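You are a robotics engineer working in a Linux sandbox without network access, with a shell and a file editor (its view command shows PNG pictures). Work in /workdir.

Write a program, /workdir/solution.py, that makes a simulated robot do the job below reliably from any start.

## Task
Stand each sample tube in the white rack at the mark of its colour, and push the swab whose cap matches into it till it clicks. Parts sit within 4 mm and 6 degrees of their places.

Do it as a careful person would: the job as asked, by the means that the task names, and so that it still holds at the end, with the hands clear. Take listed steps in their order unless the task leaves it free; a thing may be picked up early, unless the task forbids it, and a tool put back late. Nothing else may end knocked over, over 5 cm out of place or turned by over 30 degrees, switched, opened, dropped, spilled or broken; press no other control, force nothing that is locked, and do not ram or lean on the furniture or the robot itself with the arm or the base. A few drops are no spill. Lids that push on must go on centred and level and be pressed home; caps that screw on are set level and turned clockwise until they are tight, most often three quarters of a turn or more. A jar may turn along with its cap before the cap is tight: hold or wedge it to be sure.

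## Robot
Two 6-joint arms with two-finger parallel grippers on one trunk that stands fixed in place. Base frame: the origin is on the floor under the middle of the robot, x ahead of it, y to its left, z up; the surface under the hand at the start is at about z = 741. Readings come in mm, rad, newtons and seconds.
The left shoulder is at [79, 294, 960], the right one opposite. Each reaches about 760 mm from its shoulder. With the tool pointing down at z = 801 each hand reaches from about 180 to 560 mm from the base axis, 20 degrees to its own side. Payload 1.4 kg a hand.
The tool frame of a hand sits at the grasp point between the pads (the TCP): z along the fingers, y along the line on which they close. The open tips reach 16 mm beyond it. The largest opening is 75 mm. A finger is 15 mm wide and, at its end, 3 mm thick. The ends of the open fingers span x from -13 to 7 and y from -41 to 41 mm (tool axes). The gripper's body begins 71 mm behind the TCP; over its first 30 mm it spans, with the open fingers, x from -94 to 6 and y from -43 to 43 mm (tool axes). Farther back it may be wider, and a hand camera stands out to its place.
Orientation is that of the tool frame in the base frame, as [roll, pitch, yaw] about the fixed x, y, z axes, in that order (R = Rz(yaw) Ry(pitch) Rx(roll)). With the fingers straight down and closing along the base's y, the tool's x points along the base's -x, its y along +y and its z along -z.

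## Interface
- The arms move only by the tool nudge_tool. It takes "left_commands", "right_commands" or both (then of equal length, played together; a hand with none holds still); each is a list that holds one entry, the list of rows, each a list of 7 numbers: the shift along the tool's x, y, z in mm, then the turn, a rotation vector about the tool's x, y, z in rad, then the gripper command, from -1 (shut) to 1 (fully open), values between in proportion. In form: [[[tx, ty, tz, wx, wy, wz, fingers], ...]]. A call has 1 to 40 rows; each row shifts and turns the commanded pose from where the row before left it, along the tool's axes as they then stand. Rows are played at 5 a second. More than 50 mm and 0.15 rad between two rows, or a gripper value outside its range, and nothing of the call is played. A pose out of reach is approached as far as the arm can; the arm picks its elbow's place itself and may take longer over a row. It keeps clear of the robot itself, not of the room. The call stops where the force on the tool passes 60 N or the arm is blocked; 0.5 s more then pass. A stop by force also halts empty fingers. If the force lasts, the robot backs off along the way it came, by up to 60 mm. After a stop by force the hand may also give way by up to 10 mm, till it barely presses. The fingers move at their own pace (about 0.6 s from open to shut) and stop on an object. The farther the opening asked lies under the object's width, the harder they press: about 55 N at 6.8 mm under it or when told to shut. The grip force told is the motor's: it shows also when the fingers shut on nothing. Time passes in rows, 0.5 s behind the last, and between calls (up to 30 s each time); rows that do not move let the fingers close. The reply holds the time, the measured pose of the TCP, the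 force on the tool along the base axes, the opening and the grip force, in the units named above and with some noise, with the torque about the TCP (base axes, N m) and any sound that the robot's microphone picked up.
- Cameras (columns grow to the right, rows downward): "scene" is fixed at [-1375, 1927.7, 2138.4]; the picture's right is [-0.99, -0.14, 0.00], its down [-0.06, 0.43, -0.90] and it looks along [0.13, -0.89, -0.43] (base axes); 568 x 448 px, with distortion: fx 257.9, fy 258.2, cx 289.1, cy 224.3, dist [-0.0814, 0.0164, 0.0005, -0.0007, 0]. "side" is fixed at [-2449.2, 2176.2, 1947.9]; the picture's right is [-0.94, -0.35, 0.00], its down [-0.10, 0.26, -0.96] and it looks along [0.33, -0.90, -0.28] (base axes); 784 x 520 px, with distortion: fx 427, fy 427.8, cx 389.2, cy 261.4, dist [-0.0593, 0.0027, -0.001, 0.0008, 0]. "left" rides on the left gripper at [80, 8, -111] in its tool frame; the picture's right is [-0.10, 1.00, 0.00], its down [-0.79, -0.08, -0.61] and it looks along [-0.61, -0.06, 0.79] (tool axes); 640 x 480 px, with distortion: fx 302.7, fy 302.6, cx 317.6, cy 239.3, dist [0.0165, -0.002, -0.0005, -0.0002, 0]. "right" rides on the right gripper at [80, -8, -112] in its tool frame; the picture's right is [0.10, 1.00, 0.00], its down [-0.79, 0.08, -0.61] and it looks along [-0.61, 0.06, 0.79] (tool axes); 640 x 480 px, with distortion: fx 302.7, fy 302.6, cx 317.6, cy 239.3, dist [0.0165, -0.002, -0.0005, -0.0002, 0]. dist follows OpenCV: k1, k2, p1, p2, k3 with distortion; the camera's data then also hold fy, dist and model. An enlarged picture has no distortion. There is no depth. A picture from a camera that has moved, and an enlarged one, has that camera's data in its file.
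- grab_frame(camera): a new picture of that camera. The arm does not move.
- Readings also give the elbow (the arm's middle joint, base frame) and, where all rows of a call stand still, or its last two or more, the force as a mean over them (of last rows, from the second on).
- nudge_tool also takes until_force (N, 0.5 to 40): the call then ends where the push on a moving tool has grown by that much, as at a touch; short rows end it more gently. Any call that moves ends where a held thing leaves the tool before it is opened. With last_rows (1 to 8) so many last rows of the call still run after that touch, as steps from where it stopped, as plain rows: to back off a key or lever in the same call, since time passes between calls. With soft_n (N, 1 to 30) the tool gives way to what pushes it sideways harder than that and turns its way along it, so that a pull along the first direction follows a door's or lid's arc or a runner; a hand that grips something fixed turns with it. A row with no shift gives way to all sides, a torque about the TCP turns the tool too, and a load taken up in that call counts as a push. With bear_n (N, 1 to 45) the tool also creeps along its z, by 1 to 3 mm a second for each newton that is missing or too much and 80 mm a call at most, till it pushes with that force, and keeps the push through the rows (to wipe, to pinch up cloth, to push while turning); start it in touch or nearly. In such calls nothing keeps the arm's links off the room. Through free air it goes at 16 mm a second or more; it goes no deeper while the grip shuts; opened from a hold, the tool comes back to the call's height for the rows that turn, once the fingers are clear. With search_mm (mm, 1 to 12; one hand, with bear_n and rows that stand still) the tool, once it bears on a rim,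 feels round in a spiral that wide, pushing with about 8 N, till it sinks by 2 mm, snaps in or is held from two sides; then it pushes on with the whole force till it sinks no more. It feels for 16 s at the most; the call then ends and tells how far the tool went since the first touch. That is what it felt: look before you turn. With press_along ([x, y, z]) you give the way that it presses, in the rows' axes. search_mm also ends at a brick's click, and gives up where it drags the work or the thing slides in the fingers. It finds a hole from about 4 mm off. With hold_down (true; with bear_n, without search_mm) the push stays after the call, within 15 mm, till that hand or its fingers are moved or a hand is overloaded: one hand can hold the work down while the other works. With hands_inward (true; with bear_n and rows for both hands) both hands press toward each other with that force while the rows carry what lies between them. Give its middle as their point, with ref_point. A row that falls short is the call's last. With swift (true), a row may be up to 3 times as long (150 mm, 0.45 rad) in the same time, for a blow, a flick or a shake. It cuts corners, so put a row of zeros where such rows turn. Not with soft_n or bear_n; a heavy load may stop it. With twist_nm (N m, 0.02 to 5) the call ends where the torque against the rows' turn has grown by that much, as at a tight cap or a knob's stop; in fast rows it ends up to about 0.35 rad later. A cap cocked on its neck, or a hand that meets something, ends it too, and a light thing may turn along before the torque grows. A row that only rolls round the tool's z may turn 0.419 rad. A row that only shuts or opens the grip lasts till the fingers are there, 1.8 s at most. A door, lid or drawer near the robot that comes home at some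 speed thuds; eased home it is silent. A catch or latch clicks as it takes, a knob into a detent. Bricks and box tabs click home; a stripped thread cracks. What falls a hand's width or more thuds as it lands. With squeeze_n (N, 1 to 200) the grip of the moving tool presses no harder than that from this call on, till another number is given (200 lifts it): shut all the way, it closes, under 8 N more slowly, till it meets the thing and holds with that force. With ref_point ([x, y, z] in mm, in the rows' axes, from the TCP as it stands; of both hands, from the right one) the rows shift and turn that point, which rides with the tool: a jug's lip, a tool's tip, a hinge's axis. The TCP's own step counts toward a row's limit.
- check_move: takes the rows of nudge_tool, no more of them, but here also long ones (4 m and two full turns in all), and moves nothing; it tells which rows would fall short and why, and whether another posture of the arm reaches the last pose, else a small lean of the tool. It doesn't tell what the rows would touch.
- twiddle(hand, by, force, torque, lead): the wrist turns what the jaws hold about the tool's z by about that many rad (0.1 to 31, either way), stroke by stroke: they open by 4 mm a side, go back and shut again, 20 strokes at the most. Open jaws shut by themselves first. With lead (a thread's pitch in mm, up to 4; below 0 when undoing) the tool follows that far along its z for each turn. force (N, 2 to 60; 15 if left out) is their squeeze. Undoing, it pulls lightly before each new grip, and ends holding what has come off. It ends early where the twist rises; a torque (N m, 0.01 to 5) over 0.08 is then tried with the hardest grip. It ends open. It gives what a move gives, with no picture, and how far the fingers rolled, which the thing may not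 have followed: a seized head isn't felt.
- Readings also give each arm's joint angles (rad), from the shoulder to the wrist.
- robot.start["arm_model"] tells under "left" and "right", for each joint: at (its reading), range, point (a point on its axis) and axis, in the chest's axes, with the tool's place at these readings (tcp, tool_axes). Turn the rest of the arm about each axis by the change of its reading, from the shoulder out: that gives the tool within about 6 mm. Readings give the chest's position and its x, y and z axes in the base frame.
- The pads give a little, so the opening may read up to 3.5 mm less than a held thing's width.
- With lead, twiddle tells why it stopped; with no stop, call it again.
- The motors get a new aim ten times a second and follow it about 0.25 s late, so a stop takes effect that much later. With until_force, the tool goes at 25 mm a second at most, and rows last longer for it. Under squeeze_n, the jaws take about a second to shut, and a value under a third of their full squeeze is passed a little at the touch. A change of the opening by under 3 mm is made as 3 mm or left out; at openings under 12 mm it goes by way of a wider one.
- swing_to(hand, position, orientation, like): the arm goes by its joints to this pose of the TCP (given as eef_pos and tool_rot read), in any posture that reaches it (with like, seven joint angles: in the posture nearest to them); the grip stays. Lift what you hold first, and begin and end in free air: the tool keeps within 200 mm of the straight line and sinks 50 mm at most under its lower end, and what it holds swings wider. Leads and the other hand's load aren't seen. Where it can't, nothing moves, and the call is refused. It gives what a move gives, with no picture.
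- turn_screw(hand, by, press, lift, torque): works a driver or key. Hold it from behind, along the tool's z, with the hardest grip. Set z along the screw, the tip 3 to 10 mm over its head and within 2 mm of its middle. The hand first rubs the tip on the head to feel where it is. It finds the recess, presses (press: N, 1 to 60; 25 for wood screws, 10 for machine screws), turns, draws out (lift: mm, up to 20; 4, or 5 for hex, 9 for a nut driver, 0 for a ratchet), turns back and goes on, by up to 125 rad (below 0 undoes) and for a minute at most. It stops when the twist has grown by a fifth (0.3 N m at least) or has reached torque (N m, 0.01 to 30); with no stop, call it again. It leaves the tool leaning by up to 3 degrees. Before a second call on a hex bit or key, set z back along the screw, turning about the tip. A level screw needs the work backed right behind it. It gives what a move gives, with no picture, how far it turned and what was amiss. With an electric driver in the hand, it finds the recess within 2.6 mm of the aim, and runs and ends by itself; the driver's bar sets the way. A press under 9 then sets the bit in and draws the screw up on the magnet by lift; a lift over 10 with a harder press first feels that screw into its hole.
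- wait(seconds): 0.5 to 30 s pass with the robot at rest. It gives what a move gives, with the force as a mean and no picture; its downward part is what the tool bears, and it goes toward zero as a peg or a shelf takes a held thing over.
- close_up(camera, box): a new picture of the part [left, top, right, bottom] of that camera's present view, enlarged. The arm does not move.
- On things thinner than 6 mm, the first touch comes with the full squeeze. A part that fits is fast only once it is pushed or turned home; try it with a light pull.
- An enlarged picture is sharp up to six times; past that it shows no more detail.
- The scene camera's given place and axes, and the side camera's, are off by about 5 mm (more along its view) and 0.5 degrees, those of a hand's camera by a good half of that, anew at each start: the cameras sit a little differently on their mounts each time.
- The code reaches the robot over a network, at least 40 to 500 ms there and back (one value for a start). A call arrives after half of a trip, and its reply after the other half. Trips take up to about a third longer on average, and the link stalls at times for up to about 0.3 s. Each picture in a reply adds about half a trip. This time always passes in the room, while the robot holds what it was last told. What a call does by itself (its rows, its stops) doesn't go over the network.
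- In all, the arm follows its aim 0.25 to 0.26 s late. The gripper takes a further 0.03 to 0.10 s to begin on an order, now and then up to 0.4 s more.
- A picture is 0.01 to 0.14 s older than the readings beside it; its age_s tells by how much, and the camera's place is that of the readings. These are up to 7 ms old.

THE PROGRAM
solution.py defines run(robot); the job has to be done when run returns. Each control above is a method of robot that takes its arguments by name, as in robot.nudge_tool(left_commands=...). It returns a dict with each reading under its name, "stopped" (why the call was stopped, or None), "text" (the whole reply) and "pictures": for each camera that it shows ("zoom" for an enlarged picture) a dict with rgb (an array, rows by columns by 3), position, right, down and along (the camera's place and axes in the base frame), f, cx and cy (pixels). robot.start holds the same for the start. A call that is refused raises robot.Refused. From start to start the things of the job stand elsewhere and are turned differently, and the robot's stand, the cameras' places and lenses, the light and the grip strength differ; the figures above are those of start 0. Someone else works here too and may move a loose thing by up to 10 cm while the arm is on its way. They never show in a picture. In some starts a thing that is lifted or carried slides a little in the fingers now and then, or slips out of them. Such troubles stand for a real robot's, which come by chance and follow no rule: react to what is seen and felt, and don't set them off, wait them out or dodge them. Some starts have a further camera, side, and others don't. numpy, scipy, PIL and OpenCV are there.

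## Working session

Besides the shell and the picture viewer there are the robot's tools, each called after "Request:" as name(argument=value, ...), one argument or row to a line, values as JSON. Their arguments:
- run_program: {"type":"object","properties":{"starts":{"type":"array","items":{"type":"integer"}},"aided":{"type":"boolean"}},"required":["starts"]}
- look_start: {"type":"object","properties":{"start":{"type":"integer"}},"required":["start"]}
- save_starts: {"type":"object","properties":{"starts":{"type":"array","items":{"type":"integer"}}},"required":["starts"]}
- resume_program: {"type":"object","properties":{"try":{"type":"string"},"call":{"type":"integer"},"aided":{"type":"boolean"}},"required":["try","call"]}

Start 0 reads:
time_s: 0.0
left_eef_pos: [344.9, 196.1, 971.0]
left_tool_rot: [3.138, 0.009, 3.133]
left_ft_force: [-0.7, 0.3, 0.1]
left_torque: [0.0, 0.02, 0.03]
left_gripper_width: 74.9
left_finger_force: 0.1
left_joint angles: [0.311, 0.271, 0.0, 1.55, 1.312, 1.576, 0.302]
left_elbow: [146.0, 272.2, 1214.0]
right_eef_pos: [289.5, -416.1, 996.5]
right_tool_rot: [-3.136, -0.005, 3.129]
right_ft_force: [0.4, -0.7, 0.8]
right_torque: [0.0, -0.02, 0.02]
right_gripper_width: 74.9
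right_finger_force: 0.0
right_joint angles: [-0.4, 0.099, 0.0, 1.656, 1.389, 1.578, -0.387]
right_elbow: [103.1, -318.0, 1223.2]
chest position: [0.0, 0.0, 960.0]
chest axes: [[1.0, -0.0002, 0.0], [0.0002, 1.0, 0.0], [0.0, 0.0, 1.0]]
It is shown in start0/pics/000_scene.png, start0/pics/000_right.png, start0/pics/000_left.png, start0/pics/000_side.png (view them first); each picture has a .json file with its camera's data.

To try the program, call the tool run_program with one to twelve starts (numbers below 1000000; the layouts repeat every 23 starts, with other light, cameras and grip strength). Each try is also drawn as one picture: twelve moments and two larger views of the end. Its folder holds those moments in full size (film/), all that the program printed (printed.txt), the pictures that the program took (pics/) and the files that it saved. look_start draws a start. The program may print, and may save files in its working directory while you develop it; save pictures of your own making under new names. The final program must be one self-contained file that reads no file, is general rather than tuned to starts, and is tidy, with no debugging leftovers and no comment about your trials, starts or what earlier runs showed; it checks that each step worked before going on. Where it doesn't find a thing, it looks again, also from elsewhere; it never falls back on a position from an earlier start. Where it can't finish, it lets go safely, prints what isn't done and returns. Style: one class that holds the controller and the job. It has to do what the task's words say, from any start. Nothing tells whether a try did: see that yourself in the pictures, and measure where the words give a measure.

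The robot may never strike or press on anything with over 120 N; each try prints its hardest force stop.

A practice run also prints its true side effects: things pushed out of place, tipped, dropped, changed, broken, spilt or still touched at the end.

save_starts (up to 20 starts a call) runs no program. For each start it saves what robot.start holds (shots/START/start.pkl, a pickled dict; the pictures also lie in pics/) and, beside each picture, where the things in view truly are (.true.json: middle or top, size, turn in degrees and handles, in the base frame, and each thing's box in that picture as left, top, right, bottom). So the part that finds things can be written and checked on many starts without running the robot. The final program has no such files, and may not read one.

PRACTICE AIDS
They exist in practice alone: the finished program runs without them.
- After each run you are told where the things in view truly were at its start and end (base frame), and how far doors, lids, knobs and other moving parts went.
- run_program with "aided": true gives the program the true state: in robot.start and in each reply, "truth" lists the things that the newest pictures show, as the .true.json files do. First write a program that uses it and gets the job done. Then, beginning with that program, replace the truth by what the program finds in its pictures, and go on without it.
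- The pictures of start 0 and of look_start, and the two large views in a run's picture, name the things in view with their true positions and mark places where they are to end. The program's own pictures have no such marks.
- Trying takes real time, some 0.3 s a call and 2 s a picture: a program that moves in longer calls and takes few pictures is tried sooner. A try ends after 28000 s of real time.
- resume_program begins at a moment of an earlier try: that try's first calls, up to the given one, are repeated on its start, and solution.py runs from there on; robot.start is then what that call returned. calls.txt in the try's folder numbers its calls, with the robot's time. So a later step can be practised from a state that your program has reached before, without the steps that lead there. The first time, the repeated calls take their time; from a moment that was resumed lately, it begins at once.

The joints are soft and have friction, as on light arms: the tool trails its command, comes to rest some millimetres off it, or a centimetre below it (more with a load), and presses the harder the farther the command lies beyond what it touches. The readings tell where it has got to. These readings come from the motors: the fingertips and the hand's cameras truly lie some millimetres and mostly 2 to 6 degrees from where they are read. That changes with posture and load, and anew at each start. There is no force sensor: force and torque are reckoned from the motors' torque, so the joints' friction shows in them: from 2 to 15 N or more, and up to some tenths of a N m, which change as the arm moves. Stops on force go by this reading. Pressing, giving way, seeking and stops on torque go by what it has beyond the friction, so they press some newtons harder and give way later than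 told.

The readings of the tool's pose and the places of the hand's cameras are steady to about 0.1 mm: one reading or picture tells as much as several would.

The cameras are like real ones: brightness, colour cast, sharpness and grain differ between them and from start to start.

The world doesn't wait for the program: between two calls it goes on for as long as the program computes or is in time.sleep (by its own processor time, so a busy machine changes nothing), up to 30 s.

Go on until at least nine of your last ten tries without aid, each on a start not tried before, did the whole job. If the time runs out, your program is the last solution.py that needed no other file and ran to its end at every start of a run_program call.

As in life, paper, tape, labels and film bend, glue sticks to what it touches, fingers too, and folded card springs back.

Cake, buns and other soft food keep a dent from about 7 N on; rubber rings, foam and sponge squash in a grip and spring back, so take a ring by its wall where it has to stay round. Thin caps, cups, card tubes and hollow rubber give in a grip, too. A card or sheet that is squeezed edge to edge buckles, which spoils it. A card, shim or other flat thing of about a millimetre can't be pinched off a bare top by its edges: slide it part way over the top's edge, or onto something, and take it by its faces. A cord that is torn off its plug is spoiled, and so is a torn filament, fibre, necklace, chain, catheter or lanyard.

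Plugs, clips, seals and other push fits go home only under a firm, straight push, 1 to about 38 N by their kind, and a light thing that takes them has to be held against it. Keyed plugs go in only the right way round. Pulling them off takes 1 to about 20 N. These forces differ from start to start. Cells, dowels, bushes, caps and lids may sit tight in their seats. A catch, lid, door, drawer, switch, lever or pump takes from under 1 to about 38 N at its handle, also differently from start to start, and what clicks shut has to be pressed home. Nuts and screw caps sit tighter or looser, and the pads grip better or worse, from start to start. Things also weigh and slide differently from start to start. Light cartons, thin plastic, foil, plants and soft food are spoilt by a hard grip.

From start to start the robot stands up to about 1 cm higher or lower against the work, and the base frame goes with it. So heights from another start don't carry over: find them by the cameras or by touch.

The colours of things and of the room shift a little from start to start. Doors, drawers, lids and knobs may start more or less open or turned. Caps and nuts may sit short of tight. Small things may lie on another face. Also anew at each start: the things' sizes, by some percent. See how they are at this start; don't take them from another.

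```bash
cd /workdir; ls -laR . | head -60; cat start0/pics/*.json; nproc; free -g; python3 -V; pip list 2>/dev/null
```

```text
.:
total 16
drwxr-xr-x  4 agent agent 4096 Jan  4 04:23 .
drwxr-xr-x 22 root  root  4096 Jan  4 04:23 ..
drwxr-xr-x  2 agent agent 4096 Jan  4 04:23 pics
drwxr-xr-x  3 agent agent 4096 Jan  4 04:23 start0

./pics:
total 8
drwxr-xr-x 2 agent agent 4096 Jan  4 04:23 .
drwxr-xr-x 4 agent agent 4096 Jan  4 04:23 ..

./start0:
total 12
drwxr-xr-x 3 agent agent 4096 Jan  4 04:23 .
drwxr-xr-x 4 agent agent 4096 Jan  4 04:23 ..
drwxr-xr-x 2 agent agent 4096 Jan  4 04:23 pics

./start0/pics:
total 1460
drwxr-xr-x 2 agent agent   4096 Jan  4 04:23 .
drwxr-xr-x 3 agent agent   4096 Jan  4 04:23 ..
-rw-r--r-- 1 agent agent    274 Jan  1  1970 000_left.json
-rw-r--r-- 1 agent agent 385604 Jan  1  1970 000_left.png
-rw-r--r-- 1 agent agent    276 Jan  1  1970 000_right.json
-rw-r--r-- 1 agent agent 318624 Jan  1  1970 000_right.png
-rw-r--r-- 1 agent agent    277 Jan  1  1970 000_scene.json
-rw-r--r-- 1 agent agent 297173 Jan  1  1970 000_scene.png
-rw-r--r-- 1 agent agent    277 Jan  1  1970 000_side.json
-rw-r--r-- 1 agent agent 462172 Jan  1  1970 000_side.png
{"position": [264.2, 203.6, 1081.0], "right": [0.1066, 0.9942, 0.004], "down": [0.7807, -0.0862, 0.619], "along": [0.6158, -0.0629, -0.7855], "f": 302.7, "cx": 317.6, "cy": 239.3, "fy": 302.6, "dist": [0.0165, -0.002, -0.0005, -0.0002, 0], "model": "radial", "age_s": 0.035}{"position": [210.3, -422.0, 1108.2], "right": [-0.0851, 0.9964, -0.0042], "down": [0.7916, 0.0702, 0.607], "along": [0.6051, 0.0484, -0.7947], "f": 302.7, "cx": 317.6, "cy": 239.3, "fy": 302.6, "dist": [0.0165, -0.002, -0.0005, -0.0002, 0], "model": "radial", "age_s": 0.034}{"position": [-1375.0, 1927.7, 2138.4], "right": [-0.9902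, -0.1398, 0.0], "down": [-0.06, 0.4253, -0.9031], "along": [0.1262, -0.8942, -0.4295], "f": 257.9, "cx": 289.1, "cy": 224.3, "fy": 258.2, "dist": [-0.0814, 0.0164, 0.0005, -0.0007, 0], "model": "radial", "age_s": 0.033}{"position": [-2449.2, 2176.2, 1947.9], "right": [-0.9381, -0.3463, 0.0], "down": [-0.096, 0.2601, -0.9608], "along": [0.3327, -0.9014, -0.2773], "f": 427.0, "cx": 389.2, "cy": 261.4, "fy": 427.8, "dist": [-0.0593, 0.0027, -0.001, 0.0008, 0], "model": "radial", "age_s": 0.041}2
               total        used        free      shared  buff/cache   available
Mem:               3           0           3           0           0           3
Swap:              0           0           0
Python 3.13.15
```

View /workdir/start0/pics/000_scene.png

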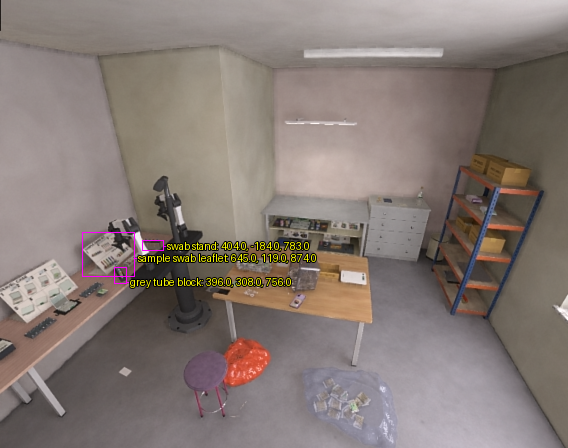

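View /workdir/start0/pics/000_right.png

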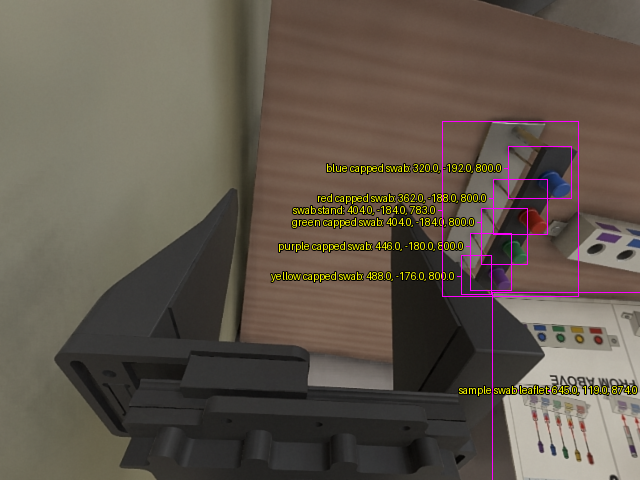

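View /workdir/start0/pics/000_left.png

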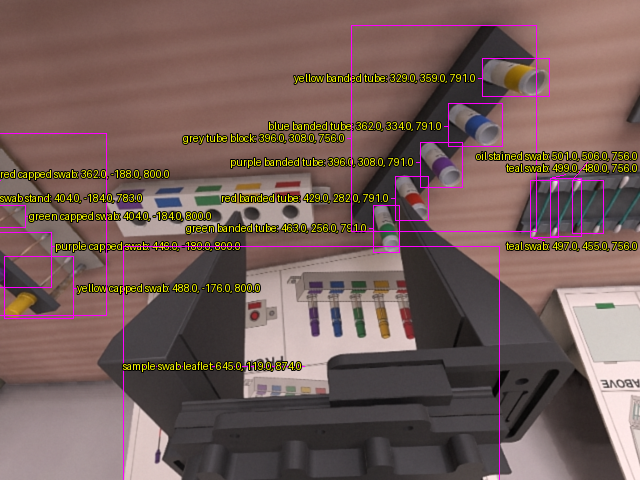

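View /workdir/start0/pics/000_side.png

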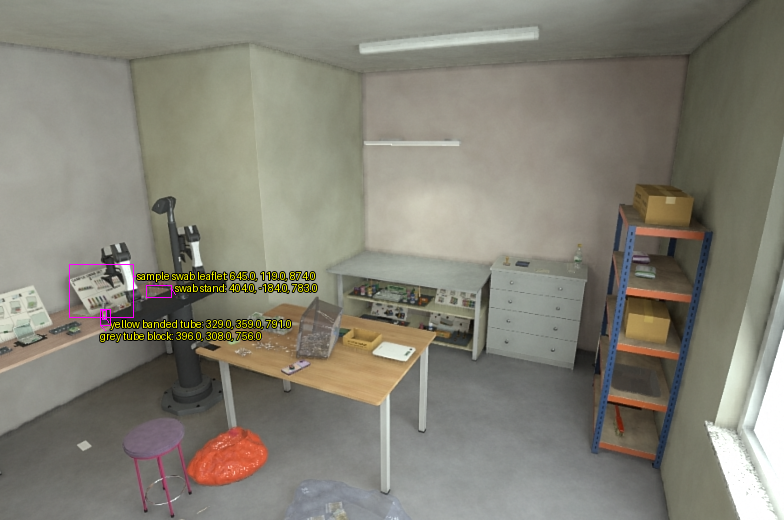

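Request:
save_starts(
  starts=[0,1,2,3,4,5,6,7,8,9,10,11],
)

```text
shots/0: start.pkl, pics/000_scene.true.json, pics/000_right.true.json, pics/000_left.true.json, pics/000_side.true.json
shots/1: start.pkl, pics/000_scene.true.json, pics/000_right.true.json, pics/000_left.true.json, pics/000_side.true.json
shots/2: start.pkl, pics/000_scene.true.json, pics/000_right.true.json, pics/000_left.true.json, pics/000_side.true.json
shots/3: start.pkl, pics/000_scene.true.json, pics/000_right.true.json, pics/000_left.true.json, pics/000_side.true.json
shots/4: start.pkl, pics/000_scene.true.json, pics/000_right.true.json, pics/000_left.true.json, pics/000_side.true.json
shots/5: start.pkl, pics/000_scene.true.json, pics/000_right.true.json, pics/000_left.true.json, pics/000_side.true.json
shots/6: start.pkl, pics/000_scene.true.json, pics/000_right.true.json, pics/000_left.true.json, pics/000_side.true.json
shots/7: start.pkl, pics/000_scene.true.json, pics/000_right.true.json, pics/000_left.true.json, pics/000_side.true.json
shots/8: start.pkl, pics/000_scene.true.json, pics/000_right.true.json, pics/000_left.true.json, pics/000_side.true.json
shots/9: start.pkl, pics/000_scene.true.json, pics/000_right.true.json, pics/000_left.true.json, pics/000_side.true.json
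shots/10: start.pkl, pics/000_scene.true.json, pics/000_right.true.json, pics/000_left.true.json, pics/000_side.true.json
shots/11: start.pkl, pics/000_scene.true.json, pics/000_right.true.json, pics/000_left.true.json, pics/000_side.true.json
```

```bash
cd /workdir; ls -R shots | head -40; python3 -c "
import numpy, scipy, cv2, PIL; print(numpy.__version__, scipy.__version__, cv2.__version__, PIL.__version__)
try:
    import matplotlib; print('mpl')
except Exception as e: print(e)
"
```

```text
shots:
0
1
10
11
2
3
4
5
6
7
8
9

shots/0:
pics
start.pkl

shots/0/pics:
000_left.json
000_left.png
000_left.true.json
000_right.json
000_right.png
000_right.true.json
000_scene.json
000_scene.png
000_scene.true.json
000_side.json
000_side.png
000_side.true.json

shots/1:
pics
start.pkl

shots/1/pics:
000_left.json
000_left.png
000_left.true.json
2.3.5 1.16.1 4.12.0 12.3.0
No module named 'matplotlib'
```

```bash
cd /workdir; cat shots/0/pics/000_left.true.json; echo; cat shots/0/pics/000_right.true.json; echo; python3 -c "
import pickle
d=pickle.load(open('shots/0/start.pkl','rb'))
for k,v in d.items():
    if k=='pictures':
        for c,p in v.items(): print(c,{a:(b if a!='rgb' else b.shape) for a,b in p.items()})
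    else: print(k,v)
"
```

```text
{"time_s": 0.0, "things": [{"name": "red banded tube", "centre": [429.0, 282.0, 791.0], "size": [17.0, 17.0, 90.0], "yaw": -128.0, "tilt": 0, "foot_top_z": [746.0, 836.0], "box": [395, 176, 428, 220]}, {"name": "yellow banded tube", "centre": [329.0, 359.0, 791.0], "size": [17.0, 17.0, 90.0], "yaw": -128.0, "tilt": 0, "foot_top_z": [746.0, 836.0], "box": [482, 58, 549, 96]}, {"name": "green banded tube", "centre": [463.0, 256.0, 791.0], "size": [17.0, 17.0, 90.0], "yaw": -128.0, "tilt": 0, "foot_top_z": [746.0, 836.0], "box": [373, 205, 399, 252]}, {"name": "blue banded tube", "centre": [362.0, 334.0, 791.0], "size": [17.0, 17.0, 90.0], "yaw": -128.0, "tilt": 0, "foot_top_z": [746.0, 836.0], "box": [448, 103, 502, 146]}, {"name": "purple banded tube", "centre": [396.0, 308.0, 791.0], "size": [17.0, 17.0, 90.0], "yaw": -128.0, "tilt": 0, "foot_top_z": [746.0, 836.0], "box": [420, 142, 462, 187]}, {"name": "red capped swab", "centre": [362.0, -188.0, 800.0], "size": [18.0, 18.0, 104.0], "yaw": -84.0, "tilt": 0, "foot_top_z": [748.0, 851.0], "box": [-8, 174, -3, 180]}, {"name": "yellow capped swab", "centre": [488.0, -176.0, 800.0], "size": [18.0, 18.0, 104.0], "yaw": -84.0, "tilt": 0, "foot_top_z": [748.0, 851.0], "box": [4, 256, 73, 318]}, {"name": "green capped swab", "centre": [404.0, -184.0, 800.0], "size": [18.0, 18.0, 104.0], "yaw": -84.0, "tilt": 0, "foot_top_z": [748.0, 851.0], "box": [-8, 205, 25, 227]}, {"name": "blue capped swab", "centre": [320.0, -192.0, 800.0], "size": [18.0, 18.0, 104.0], "yaw": -84.0, "tilt": 0, "foot_top_z": [748.0, 851.0]}, {"name": "purple capped swab", "centre": [446.0, -180.0, 800.0], "size": [18.0, 18.0, 104.0], "yaw": -84.0, "tilt": 0, "foot_top_z": [748.0, 851.0], "box": [-8, 232, 51, 287]}, {"name":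 "grey tube block", "centre": [396.0, 308.0, 756.0], "size": [48.0, 217.0, 30.0], "yaw": -128.0, "tilt": 0, "foot_top_z": [741.0, 771.0], "box": [351, 25, 536, 231]}, {"name": "sample swab leaflet", "centre": [645.0, 119.0, 874.0], "size": [422.0, 194.0, 267.0], "yaw": -85.0, "tilt": 0, "foot_top_z": [741.0, 1007.0], "box": [123, 246, 499, 483]}, {"name": "swab stand", "centre": [404.0, -184.0, 783.0], "size": [60.0, 225.0, 85.0], "yaw": -84.0, "tilt": 0, "foot_top_z": [741.0, 826.0], "box": [-9, 133, 106, 315]}, {"name": "teal swab", "centre": [497.0, 455.0, 756.0], "size": [80.0, 5.0, 5.0], "yaw": -5.0, "tilt": 0, "foot_top_z": [753.0, 759.0], "box": [530, 180, 558, 237]}, {"name": "teal swab", "centre": [499.0, 480.0, 756.0], "size": [80.0, 5.0, 5.0], "yaw": -5.0, "tilt": 0, "foot_top_z": [753.0, 759.0], "box": [550, 178, 581, 236]}, {"name": "oil stained swab", "centre": [501.0, 506.0, 756.0], "size": [73.0, 5.0, 5.0], "yaw": -5.0, "tilt": 0, "foot_top_z": [753.0, 758.0], "box": [572, 180, 603, 233]}]}
{"time_s": 0.0, "things": [{"name": "red banded tube", "centre": [429.0, 282.0, 791.0], "size": [17.0, 17.0, 90.0], "yaw": -128.0, "tilt": 0, "foot_top_z": [746.0, 836.0]}, {"name": "yellow banded tube", "centre": [329.0, 359.0, 791.0], "size": [17.0, 17.0, 90.0], "yaw": -128.0, "tilt": 0, "foot_top_z": [746.0, 836.0]}, {"name": "green banded tube", "centre": [463.0, 256.0, 791.0], "size": [17.0, 17.0, 90.0], "yaw": -128.0, "tilt": 0, "foot_top_z": [746.0, 836.0]}, {"name": "blue banded tube", "centre": [362.0, 334.0, 791.0], "size": [17.0, 17.0, 90.0], "yaw": -128.0, "tilt": 0, "foot_top_z": [746.0, 836.0]}, {"name": "purple banded tube", "centre": [396.0, 308.0, 791.0], "size": [17.0, 17.0, 90.0], "yaw": -128.0, "tilt": 0, "foot_top_z": [746.0, 836.0]}, {"name": "red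 capped swab", "centre": [362.0, -188.0, 800.0], "size": [18.0, 18.0, 104.0], "yaw": -84.0, "tilt": 0, "foot_top_z": [748.0, 851.0], "box": [493, 179, 547, 234]}, {"name": "yellow capped swab", "centre": [488.0, -176.0, 800.0], "size": [18.0, 18.0, 104.0], "yaw": -84.0, "tilt": 0, "foot_top_z": [748.0, 851.0], "box": [461, 255, 491, 294]}, {"name": "green capped swab", "centre": [404.0, -184.0, 800.0], "size": [18.0, 18.0, 104.0], "yaw": -84.0, "tilt": 0, "foot_top_z": [748.0, 851.0], "box": [481, 208, 527, 264]}, {"name": "blue capped swab", "centre": [320.0, -192.0, 800.0], "size": [18.0, 18.0, 104.0], "yaw": -84.0, "tilt": 0, "foot_top_z": [748.0, 851.0], "box": [508, 146, 571, 198]}, {"name": "purple capped swab", "centre": [446.0, -180.0, 800.0], "size": [18.0, 18.0, 104.0], "yaw": -84.0, "tilt": 0, "foot_top_z": [748.0, 851.0], "box": [470, 233, 511, 290]}, {"name": "grey tube block", "centre": [396.0, 308.0, 756.0], "size": [48.0, 217.0, 30.0], "yaw": -128.0, "tilt": 0, "foot_top_z": [741.0, 771.0]}, {"name": "sample swab leaflet", "centre": [645.0, 119.0, 874.0], "size": [422.0, 194.0, 267.0], "yaw": -85.0, "tilt": 0, "foot_top_z": [741.0, 1007.0], "box": [492, 292, 645, 484]}, {"name": "swab stand", "centre": [404.0, -184.0, 783.0], "size": [60.0, 225.0, 85.0], "yaw": -84.0, "tilt": 0, "foot_top_z": [741.0, 826.0], "box": [442, 121, 578, 296]}, {"name": "teal swab", "centre": [497.0, 455.0, 756.0], "size": [80.0, 5.0, 5.0], "yaw": -5.0, "tilt": 0, "foot_top_z": [753.0, 759.0]}, {"name": "teal swab", "centre": [499.0, 480.0, 756.0], "size": [80.0, 5.0, 5.0], "yaw": -5.0, "tilt": 0, "foot_top_z": [753.0, 759.0]}, {"name": "oil stained swab", "centre": [501.0, 506.0, 756.0], "size": [73.0, 5.0, 5.0], "yaw": -5.0, "tilt": 0, "foot_top_z": [753.0, 758.0]}]}
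stopped None
text time_s: 0.0
left_eef_pos: [344.9, 196.1, 971.0]
left_tool_rot: [3.138, 0.009, 3.133]
left_ft_force: [-0.7, 0.3, 0.1]
left_torque: [0.0, 0.02, 0.03]
left_gripper_width: 74.9
left_finger_force: 0.1
left_joint angles: [0.311, 0.271, 0.0, 1.55, 1.312, 1.576, 0.302]
left_elbow: [146.0, 272.2, 1214.0]
right_eef_pos: [289.5, -416.1, 996.5]
right_tool_rot: [-3.136, -0.005, 3.129]
right_ft_force: [0.4, -0.7, 0.8]
right_torque: [0.0, -0.02, 0.02]
right_gripper_width: 74.9
right_finger_force: 0.0
right_joint angles: [-0.4, 0.099, 0.0, 1.656, 1.389, 1.578, -0.387]
right_elbow: [103.1, -318.0, 1223.2]
chest position: [0.0, 0.0, 960.0]
chest axes: [[1.0, -0.0002, 0.0], [0.0002, 1.0, 0.0], [0.0, 0.0, 1.0]]
time_s 0.0
left_eef_pos [344.9, 196.1, 971.0]
left_tool_rot [3.138, 0.009, 3.133]
left_ft_force [-0.7, 0.3, 0.1]
left_torque [0.0, 0.02, 0.03]
left_gripper_width 74.9
left_finger_force 0.1
left_joint angles [0.311, 0.271, 0.0, 1.55, 1.312, 1.576, 0.302]
left_elbow [146.0, 272.2, 1214.0]
right_eef_pos [289.5, -416.1, 996.5]
right_tool_rot [-3.136, -0.005, 3.129]
right_ft_force [0.4, -0.7, 0.8]
right_torque [0.0, -0.02, 0.02]
right_gripper_width 74.9
right_finger_force 0.0
right_joint angles [-0.4, 0.099, 0.0, 1.656, 1.389, 1.578, -0.387]
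right_elbow [103.1, -318.0, 1223.2]
chest position [0.0, 0.0, 960.0]
chest axes [[1.0, -0.0002, 0.0], [0.0002, 1.0, 0.0], [0.0, 0.0, 1.0]]
scene {'position': array([-1375. ,  1927.7,  2138.4]), 'right': array([-0.9902, -0.1398,  0.    ]), 'down': array([-0.06  ,  0.4253, -0.9031]), 'along': array([ 0.1262, -0.8942, -0.4295]), 'f': 257.9, 'cx': 289.1, 'cy': 224.3, 'fy': 258.2, 'dist': array([-0.0814,  0.0164,  0.0005, -0.0007,  0.    ]), 'model': 'radial', 'age_s': 0.033, 'rgb': (448, 568, 3)}
right {'position': array([ 210.3, -422. , 1108.2]), 'right': array([-0.0851,  0.9964, -0.0042]), 'down': array([0.7916, 0.0702, 0.607 ]), 'along': array([ 0.6051,  0.0484, -0.7947]), 'f': 302.7, 'cx': 317.6, 'cy': 239.3, 'fy': 302.6, 'dist': array([ 0.0165, -0.002 , -0.0005, -0.0002,  0.    ]), 'model': 'radial', 'age_s': 0.034, 'rgb': (480, 640, 3)}
left {'position': array([ 264.2,  203.6, 1081. ]), 'right': array([0.1066, 0.9942, 0.004 ]), 'down': array([ 0.7807, -0.0862,  0.619 ]), 'along': array([ 0.6158, -0.0629, -0.7855]), 'f': 302.7, 'cx': 317.6, 'cy': 239.3, 'fy': 302.6, 'dist': array([ 0.0165, -0.002 , -0.0005, -0.0002,  0.    ]), 'model': 'radial', 'age_s': 0.035, 'rgb': (480, 640, 3)}
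side {'position': array([-2449.2,  2176.2,  1947.9]), 'right': array([-0.9381, -0.3463,  0.    ]), 'down': array([-0.096 ,  0.2601, -0.9608]), 'along': array([ 0.3327, -0.9014, -0.2773]), 'f': 427.0, 'cx': 389.2, 'cy': 261.4, 'fy': 427.8, 'dist': array([-0.0593,  0.0027, -0.001 ,  0.0008,  0.    ]), 'model': 'radial', 'age_s': 0.041, 'rgb': (520, 784, 3)}
arm_model {'left': {'at': [0.30997, 0.27122, 0.0, 1.55003, 1.31266, 1.57603, 0.30142], 'range': [[-2.58309, 3.01942], [-1.53589, 2.05949], [0.0, 0.0], [0.03491, 3.05433], [-1.53589, 1.53589], [0.03491, 3.10669], [-2.05949, 2.05949]], 'point': [[60.0, 300.0, -40.9], [79.0, 293.9, 0.0], [79.0, 293.9, 0.0], [146.4, 272.3, 254.3], [386.6, 195.4, 251.8], [424.8, 183.2, 178.1], [387.5, 195.3, 142.5]], 'axis': [[0.0, 0.0, -1.0], [0.305, 0.9524, 0.0], [0.0, 0.0, 0.0], [0.305, 0.9524, 0.0], [0.305, 0.9524, 0.0], [0.9523, -0.305, 0.0077], [-0.0089, -0.0027, 1.0]], 'slides': [False, False, False, False, False, False, False], 'tcp': [344.6, 196.1, 11.1], 'tool_axes': [[-0.9999, 0.0085, -0.0089], [0.0085, 1.0, 0.0028], [0.0089, 0.0027, -1.0]]}, 'right': {'at': [-0.39916, 0.09966, 0.0, 1.65702, 1.38841, 1.57795, -0.38746], 'range': [[-2.58309, 3.01942], [-1.53589, 2.05949], [0.0, 0.0], [0.03491, 3.05433], [-1.53589, 1.53589], [0.03491, 3.10669], [-2.05949, 2.05949]], 'point': [[60.0, -300.0, -40.9], [78.4, -307.7, 0.0], [78.4, -307.7, 0.0], [102.6, -317.9, 262.7], [334.7, -415.8, 276.4], [370.8, -431.1, 202.3], [334.2, -415.9, 167.1]], 'axis': [[0.0, 0.0, 1.0], [0.3886, 0.9214, 0.0], [0.0, 0.0, 0.0], [0.3886, 0.9214, 0.0], [0.3886, 0.9214, 0.0], [-0.9214, 0.3886, 0.0035], [-0.006, -0.0052, -1.0]], 'slides': [False, False, False, False, False, False, False], 'tcp': [289.5, -416.1, 36.4], 'tool_axes': [[-0.9999, 0.0116, 0.0059], [0.0116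, 0.9999, -0.0053], [-0.006, -0.0052, -1.0]]}}
```

```bash
cd /workdir; mkdir -p tmp; cat > mont.py <<'E'
import sys,cv2,numpy as np
def mont(files,out,cols=2,scale=1.0,label=True):
    ims=[]
    for f in files:
        im=cv2.imread(f) if isinstance(f,str) else f
        im=cv2.resize(im,None,fx=scale,fy=scale,interpolation=cv2.INTER_AREA if scale<1 else cv2.INTER_CUBIC)
        if label and isinstance(f,str): cv2.putText(im,f[-32:],(4,14),0,0.45,(0,255,255),1)
        ims.append(im)
    h=max(i.shape[0] for i in ims); w=max(i.shape[1] for i in ims)
    rows=(len(ims)+cols-1)//cols
    M=np.zeros((rows*h,cols*w,3),np.uint8)
    for k,i in enumerate(ims):
        M[k//cols*h:k//cols*h+i.shape[0],k%cols*w:k%cols*w+i.shape[1]]=i
    cv2.imwrite(out,M)
if __name__=='__main__':
    mont(sys.argv[4:],sys.argv[1],int(sys.argv[2]),float(sys.argv[3]))
E
python3 mont.py tmp/m1.png 4 0.75 $(for i in 1 2 3 4 5 6; do echo shots/$i/pics/000_right.png shots/$i/pics/000_left.png; done)
python3 mont.py tmp/m2.png 4 0.75 $(for i in 7 8 9 10 11 0; do echo shots/$i/pics/000_right.png shots/$i/pics/000_left.png; done)
```

```text
(no output)
```

View /workdir/tmp/m1.png

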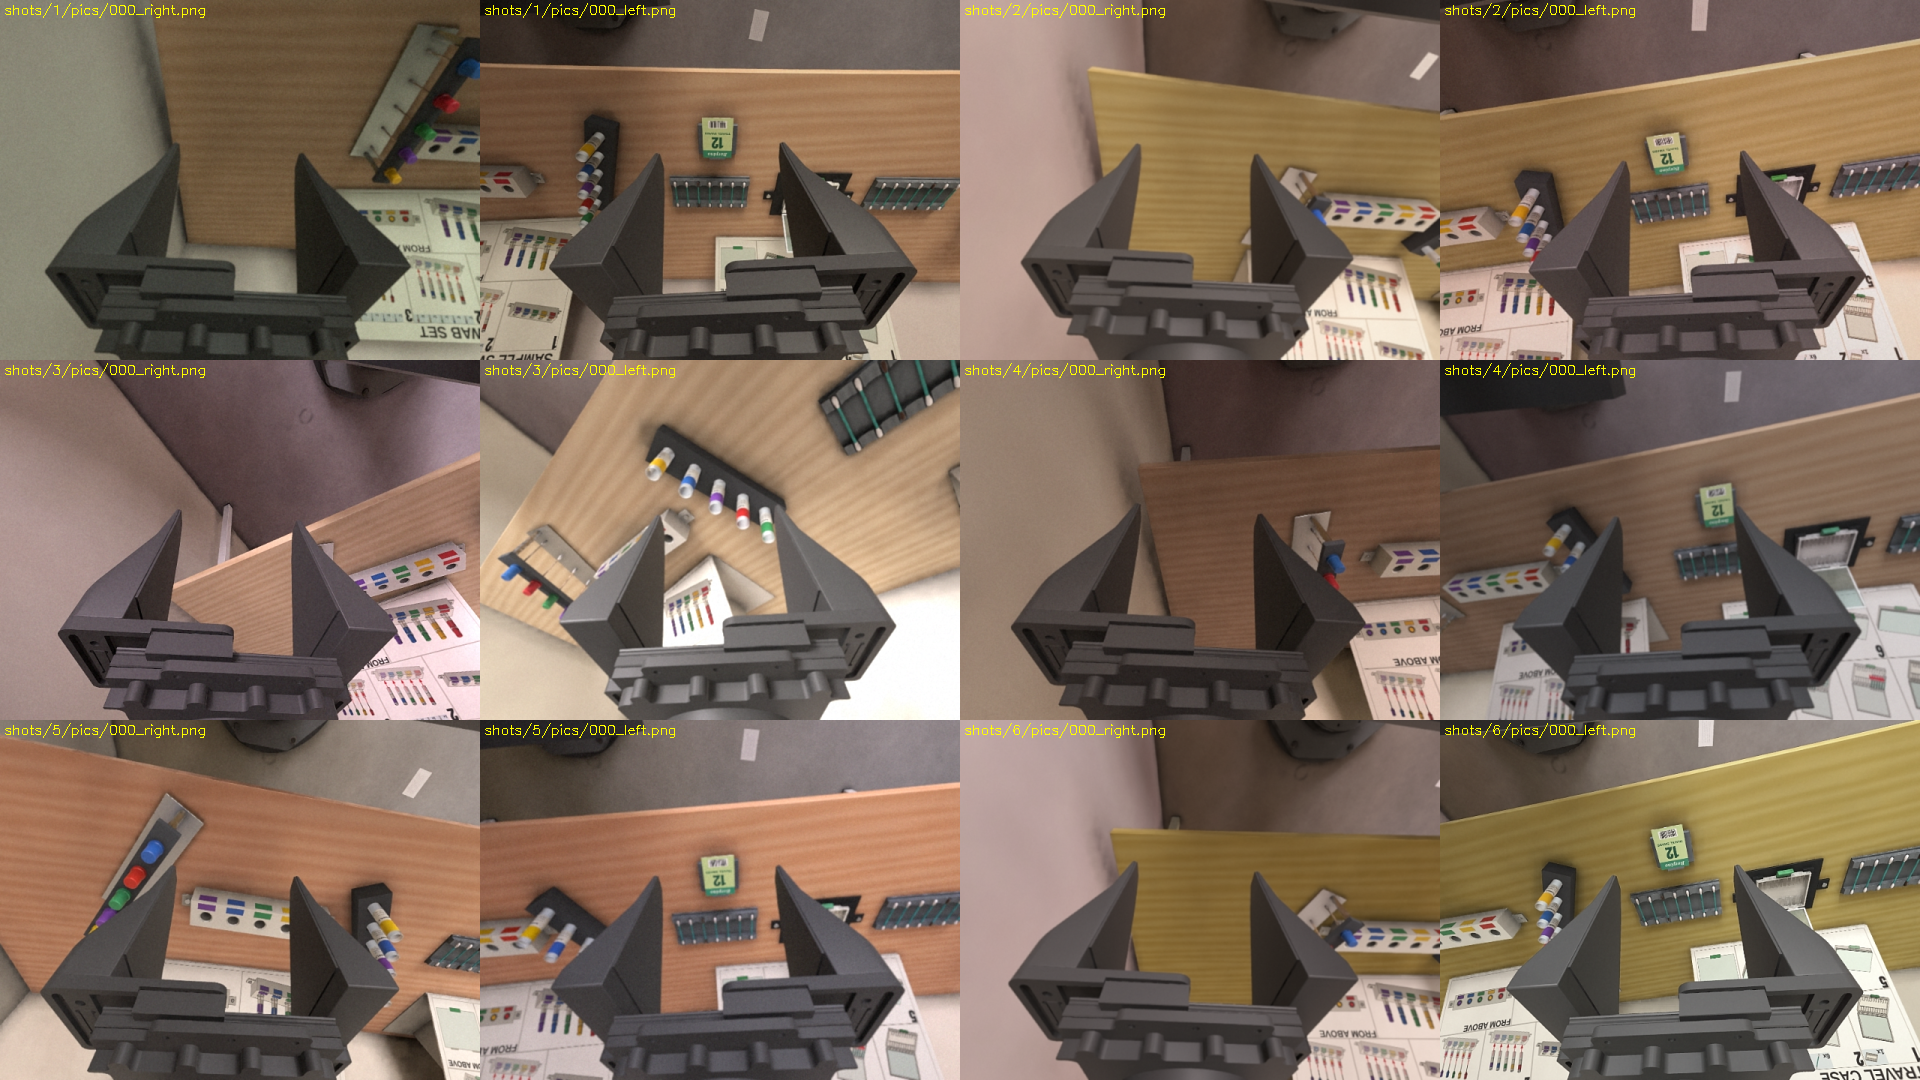

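View /workdir/tmp/m2.png

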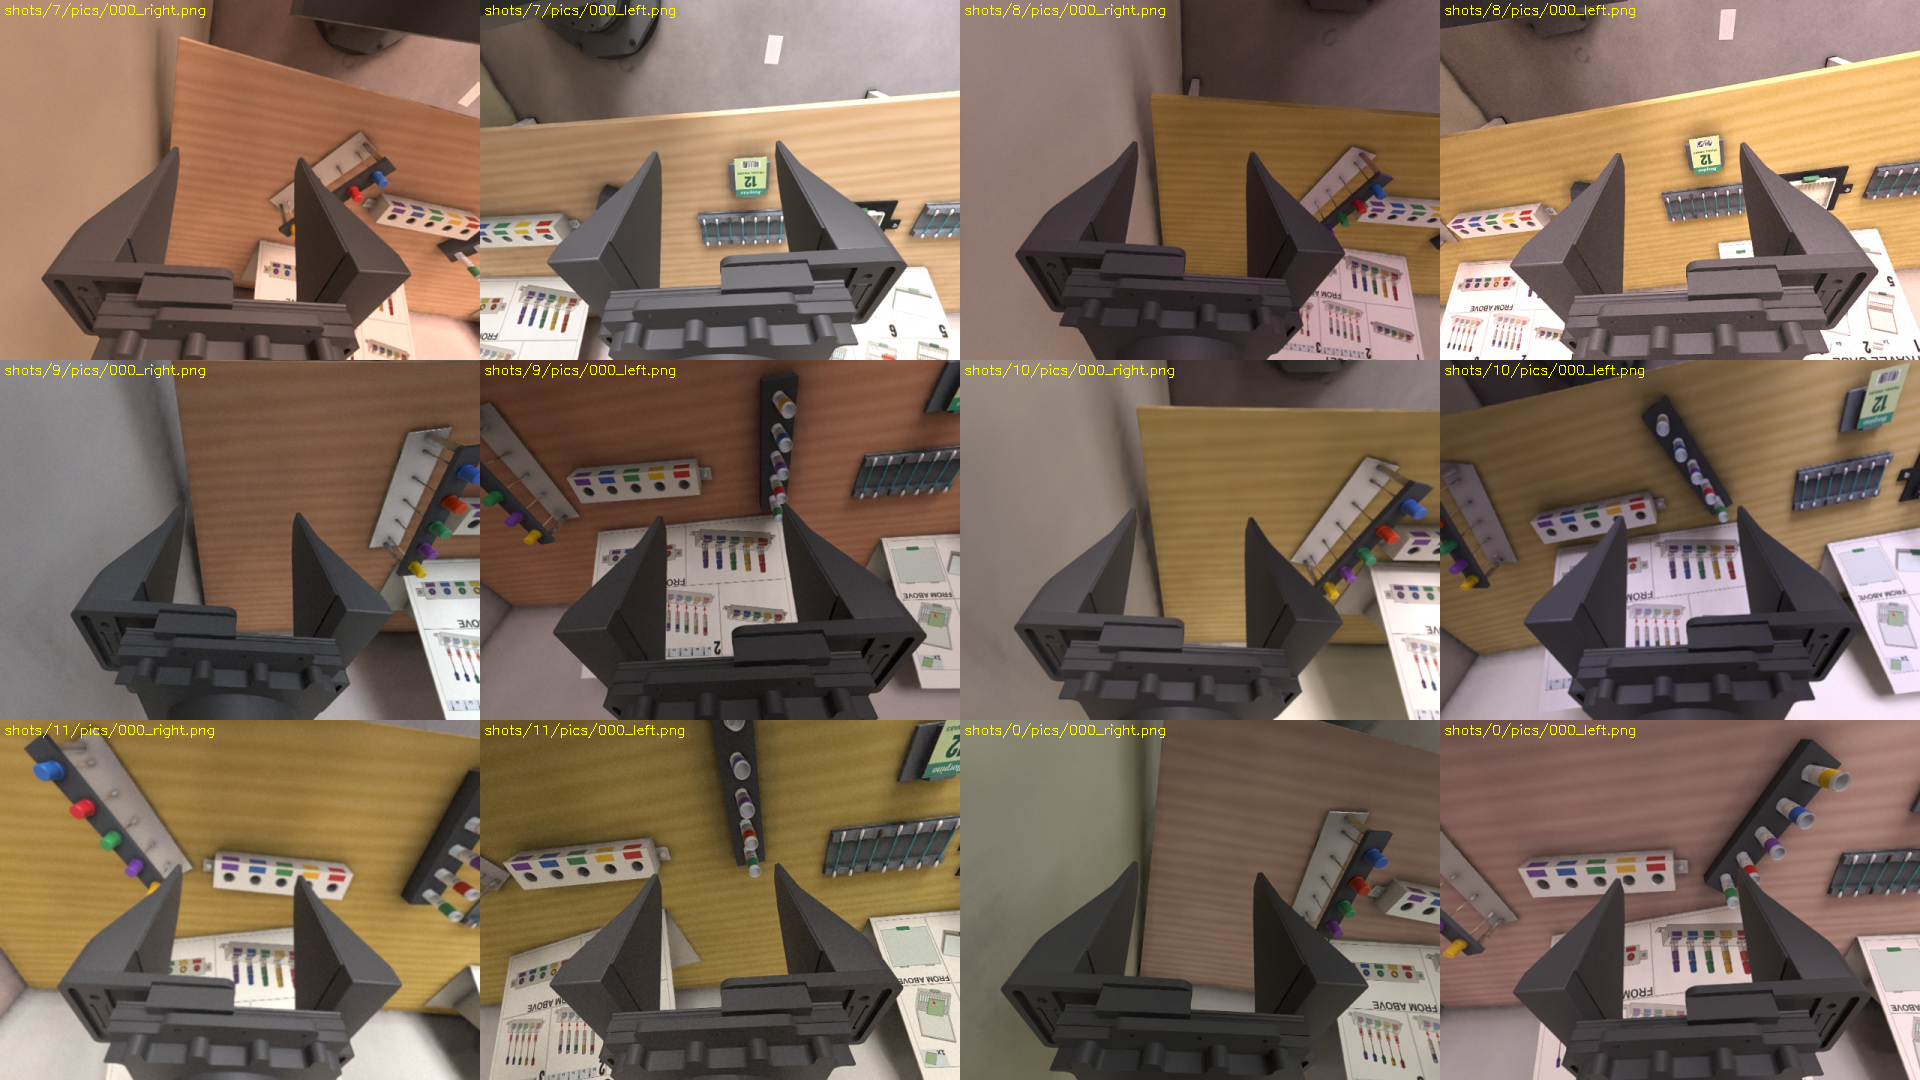

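```bash
cd /workdir; python3 -c "
import json,glob,pickle
for s in range(12):
    T={}
    for f in glob.glob(f'shots/{s}/pics/*.true.json'):
        for t in json.load(open(f))['things']:
            T[t['name']]=t
    d=pickle.load(open(f'shots/{s}/start.pkl','rb'))
    print('==',s,d['left_eef_pos'],d['left_tool_rot'],d['right_eef_pos'],d['right_tool_rot'],list(d['pictures']))
    for n,t in sorted(T.items()):
        if any(k in n for k in ['rack','block','stand','leaflet','red ','yellow ']) : print('  ',n,t['centre'],t['size'],t['yaw'],t.get('foot_top_z'))
"
```

```text
== 0 [344.9, 196.1, 971.0] [3.138, 0.009, 3.133] [289.5, -416.1, 996.5] [-3.136, -0.005, 3.129] ['scene', 'right', 'left', 'side']
   grey tube block [396.0, 308.0, 756.0] [48.0, 217.0, 30.0] -128.0 [741.0, 771.0]
   red banded tube [429.0, 282.0, 791.0] [17.0, 17.0, 90.0] -128.0 [746.0, 836.0]
   red capped swab [362.0, -188.0, 800.0] [18.0, 18.0, 104.0] -84.0 [748.0, 851.0]
   sample swab leaflet [645.0, 119.0, 874.0] [422.0, 194.0, 267.0] -85.0 [741.0, 1007.0]
   swab stand [404.0, -184.0, 783.0] [60.0, 225.0, 85.0] -84.0 [741.0, 826.0]
   yellow banded tube [329.0, 359.0, 791.0] [17.0, 17.0, 90.0] -128.0 [746.0, 836.0]
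   yellow capped swab [488.0, -176.0, 800.0] [18.0, 18.0, 104.0] -84.0 [748.0, 851.0]
== 1 [239.9, 482.6, 1003.2] [3.135, -0.005, -3.133] [278.4, -437.5, 1008.1] [-3.133, -0.002, 3.131] ['scene', 'right', 'left', 'side']
   label block [359.0, 474.0, 749.0] [70.0, 60.0, 30.0] -94.0 [734.0, 764.0]
   red banded tube [444.0, 229.0, 782.0] [16.0, 16.0, 86.0] -112.0 [739.0, 825.0]
   red capped swab [314.0, -187.0, 790.0] [17.0, 17.0, 99.0] -95.0 [741.0, 840.0]
   yellow banded tube [333.0, 275.0, 782.0] [16.0, 16.0, 86.0] -112.0 [739.0, 825.0]
   yellow capped swab [434.0, -198.0, 790.0] [17.0, 17.0, 99.0] -95.0 [741.0, 840.0]
== 2 [266.9, 448.6, 972.7] [3.137, -0.005, -3.131] [252.4, -474.4, 973.6] [-3.14, -0.009, 3.131] ['scene', 'right', 'left', 'side']
   label block [393.0, 430.0, 756.0] [70.0, 60.0, 30.0] -91.0 [741.0, 771.0]
   red banded tube [536.0, 143.0, 793.0] [18.0, 18.0, 93.0] -109.0 [746.0, 839.0]
   yellow banded tube [413.0, 185.0, 793.0] [18.0, 18.0, 93.0] -109.0 [746.0, 839.0]
   yellow capped swab [596.0, -278.0, 802.0] [18.0, 18.0, 106.0] -100.0 [749.0, 855.0]
== 3 [303.6, 139.6, 965.4] [-3.133, 0.003, 3.133] [258.7, -462.3, 1017.1] [-3.131, 0.002, 3.131] ['scene', 'right', 'left', 'side']
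   grey tube block [364.0, 117.0, 750.0] [48.0, 217.0, 30.0] -33.0 [735.0, 765.0]
   red banded tube [387.0, 152.0, 786.0] [17.0, 17.0, 90.0] -33.0 [740.0, 831.0]
   red capped swab [534.0, -231.0, 794.0] [18.0, 18.0, 104.0] -70.0 [742.0, 846.0]
   yellow banded tube [318.0, 46.0, 786.0] [17.0, 17.0, 90.0] -33.0 [740.0, 831.0]
== 4 [222.3, 499.2, 1010.9] [3.131, 0.0, -3.131] [287.7, -415.4, 978.0] [-3.136, -0.012, 3.131] ['scene', 'right', 'left', 'side']
   label block [349.0, 548.0, 763.0] [70.0, 60.0, 30.0] -84.0 [748.0, 778.0]
   red banded tube [480.0, 308.0, 799.0] [17.0, 17.0, 91.0] -73.0 [753.0, 845.0]
   red capped swab [482.0, -190.0, 808.0] [18.0, 18.0, 104.0] -76.0 [756.0, 860.0]
   yellow banded tube [358.0, 271.0, 799.0] [17.0, 17.0, 91.0] -73.0 [753.0, 845.0]
   yellow capped swab [606.0, -160.0, 808.0] [18.0, 18.0, 104.0] -76.0 [756.0, 860.0]
== 5 [242.4, 484.1, 973.6] [3.14, -0.007, -3.133] [269.8, -54.4, 974.1] [3.141, 0.012, -3.131] ['scene', 'right', 'left', 'side']
   label block [376.0, 491.0, 753.0] [70.0, 60.0, 30.0] -91.0 [738.0, 768.0]
   red banded tube [525.0, 241.0, 792.0] [18.0, 18.0, 97.0] -66.0 [743.0, 840.0]
   red capped swab [358.0, -183.0, 801.0] [19.0, 19.0, 111.0] -122.0 [745.0, 856.0]
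   swab stand [397.0, -208.0, 783.0] [65.0, 242.0, 92.0] -122.0 [738.0, 829.0]
   yellow banded tube [401.0, 185.0, 792.0] [18.0, 18.0, 97.0] -66.0 [743.0, 840.0]
   yellow capped swab [473.0, -256.0, 801.0] [19.0, 19.0, 111.0] -122.0 [745.0, 856.0]
== 6 [249.1, 473.7, 1006.4] [3.136, -0.005, -3.135] [267.9, -445.9, 985.8] [-3.136, -0.009, 3.131] ['scene', 'right', 'left', 'side']
   label block [350.0, 467.0, 748.0] [70.0, 60.0, 30.0] -84.0 [733.0, 763.0]
   red banded tube [503.0, 201.0, 783.0] [17.0, 17.0, 90.0] -112.0 [738.0, 828.0]
   red capped swab [478.0, -183.0, 792.0] [18.0, 18.0, 103.0] -108.0 [740.0, 843.0]
   yellow banded tube [386.0, 249.0, 783.0] [17.0, 17.0, 90.0] -112.0 [738.0, 828.0]
   yellow capped swab [598.0, -223.0, 792.0] [18.0, 18.0, 103.0] -108.0 [740.0, 843.0]
== 7 [271.2, 439.6, 963.5] [3.138, -0.012, -3.131] [246.3, -480.7, 1009.3] [-3.134, 0.0, 3.133] ['scene', 'right', 'left', 'side']
   label block [431.0, 453.0, 753.0] [70.0, 60.0, 30.0] -96.0 [738.0, 768.0]
   red banded tube [535.0, 122.0, 787.0] [16.0, 16.0, 87.0] -126.0 [743.0, 830.0]
   red capped swab [378.0, -273.0, 795.0] [17.0, 17.0, 100.0] -125.0 [745.0, 845.0]
   swab stand [411.0, -297.0, 779.0] [58.0, 217.0, 82.0] -125.0 [738.0, 821.0]
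   yellow banded tube [437.0, 195.0, 787.0] [16.0, 16.0, 87.0] -126.0 [743.0, 830.0]
   yellow capped swab [478.0, -343.0, 795.0] [17.0, 17.0, 100.0] -125.0 [745.0, 845.0]
== 8 [243.5, 482.0, 1016.3] [3.133, -0.002, -3.133] [276.7, -440.0, 1015.0] [-3.133, 0.0, 3.131] ['scene', 'right', 'left', 'side']
   label block [405.0, 512.0, 764.0] [70.0, 60.0, 30.0] -87.0 [749.0, 779.0]
   red banded tube [578.0, 211.0, 795.0] [16.0, 16.0, 83.0] -109.0 [754.0, 837.0]
   red capped swab [457.0, -152.0, 803.0] [16.0, 16.0, 95.0] -103.0 [756.0, 851.0]
   yellow banded tube [468.0, 248.0, 795.0] [16.0, 16.0, 83.0] -109.0 [754.0, 837.0]
   yellow capped swab [571.0, -177.0, 803.0] [16.0, 16.0, 95.0] -103.0 [756.0, 851.0]
== 9 [287.4, 273.0, 1022.0] [3.138, 0.006, 3.133] [308.3, -369.2, 962.7] [-3.135, -0.01, 3.131] ['scene', 'right', 'left', 'side']
   grey tube block [350.0, 353.0, 749.0] [46.0, 206.0, 29.0] -84.0 [735.0, 764.0]
   red banded tube [390.0, 357.0, 783.0] [16.0, 16.0, 86.0] -84.0 [740.0, 826.0]
   red capped swab [348.0, -91.0, 791.0] [17.0, 17.0, 98.0] -79.0 [742.0, 840.0]
   sample swab leaflet [596.0, 199.0, 862.0] [401.0, 184.0, 253.0] -83.0 [735.0, 988.0]
   swab stand [388.0, -84.0, 776.0] [57.0, 214.0, 81.0] -79.0 [735.0, 816.0]
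   yellow banded tube [271.0, 345.0, 783.0] [16.0, 16.0, 86.0] -84.0 [740.0, 826.0]
   yellow capped swab [466.0, -68.0, 791.0] [17.0, 17.0, 98.0] -79.0 [742.0, 840.0]
== 10 [310.2, 247.0, 1031.0] [3.136, 0.007, 3.13] [296.7, -398.2, 960.7] [-3.14, -0.011, 3.131] ['scene', 'right', 'left', 'side']
   grey tube block [359.0, 283.0, 747.0] [47.0, 212.0, 29.0] -61.0 [732.0, 762.0]
   red banded tube [396.0, 303.0, 781.0] [17.0, 17.0, 88.0] -61.0 [737.0, 825.0]
   red capped swab [379.0, -130.0, 790.0] [17.0, 17.0, 101.0] -100.0 [739.0, 840.0]
   sample swab leaflet [600.0, 182.0, 862.0] [412.0, 189.0, 260.0] -89.0 [732.0, 993.0]
   swab stand [419.0, -137.0, 774.0] [59.0, 220.0, 83.0] -100.0 [732.0, 816.0]
   yellow banded tube [287.0, 243.0, 781.0] [17.0, 17.0, 88.0] -61.0 [737.0, 825.0]
   yellow capped swab [500.0, -152.0, 790.0] [17.0, 17.0, 101.0] -100.0 [739.0, 840.0]
== 11 [347.0, 192.0, 967.7] [3.14, 0.009, 3.129] [321.4, -94.0, 968.2] [3.141, 0.007, -3.131] ['scene', 'right', 'left', 'side']
   grey tube block [348.0, 228.0, 753.0] [45.0, 201.0, 28.0] -84.0 [739.0, 767.0]
   red banded tube [387.0, 232.0, 786.0] [16.0, 16.0, 84.0] -84.0 [744.0, 827.0]
   red capped swab [331.0, -264.0, 793.0] [16.0, 16.0, 96.0] -57.0 [746.0, 841.0]
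   swab stand [363.0, -243.0, 779.0] [56.0, 208.0, 79.0] -57.0 [739.0, 818.0]
   yellow banded tube [271.0, 220.0, 786.0] [16.0, 16.0, 84.0] -84.0 [744.0, 827.0]
   yellow capped swab [428.0, -200.0, 793.0] [16.0, 16.0, 96.0] -57.0 [746.0, 841.0]
```

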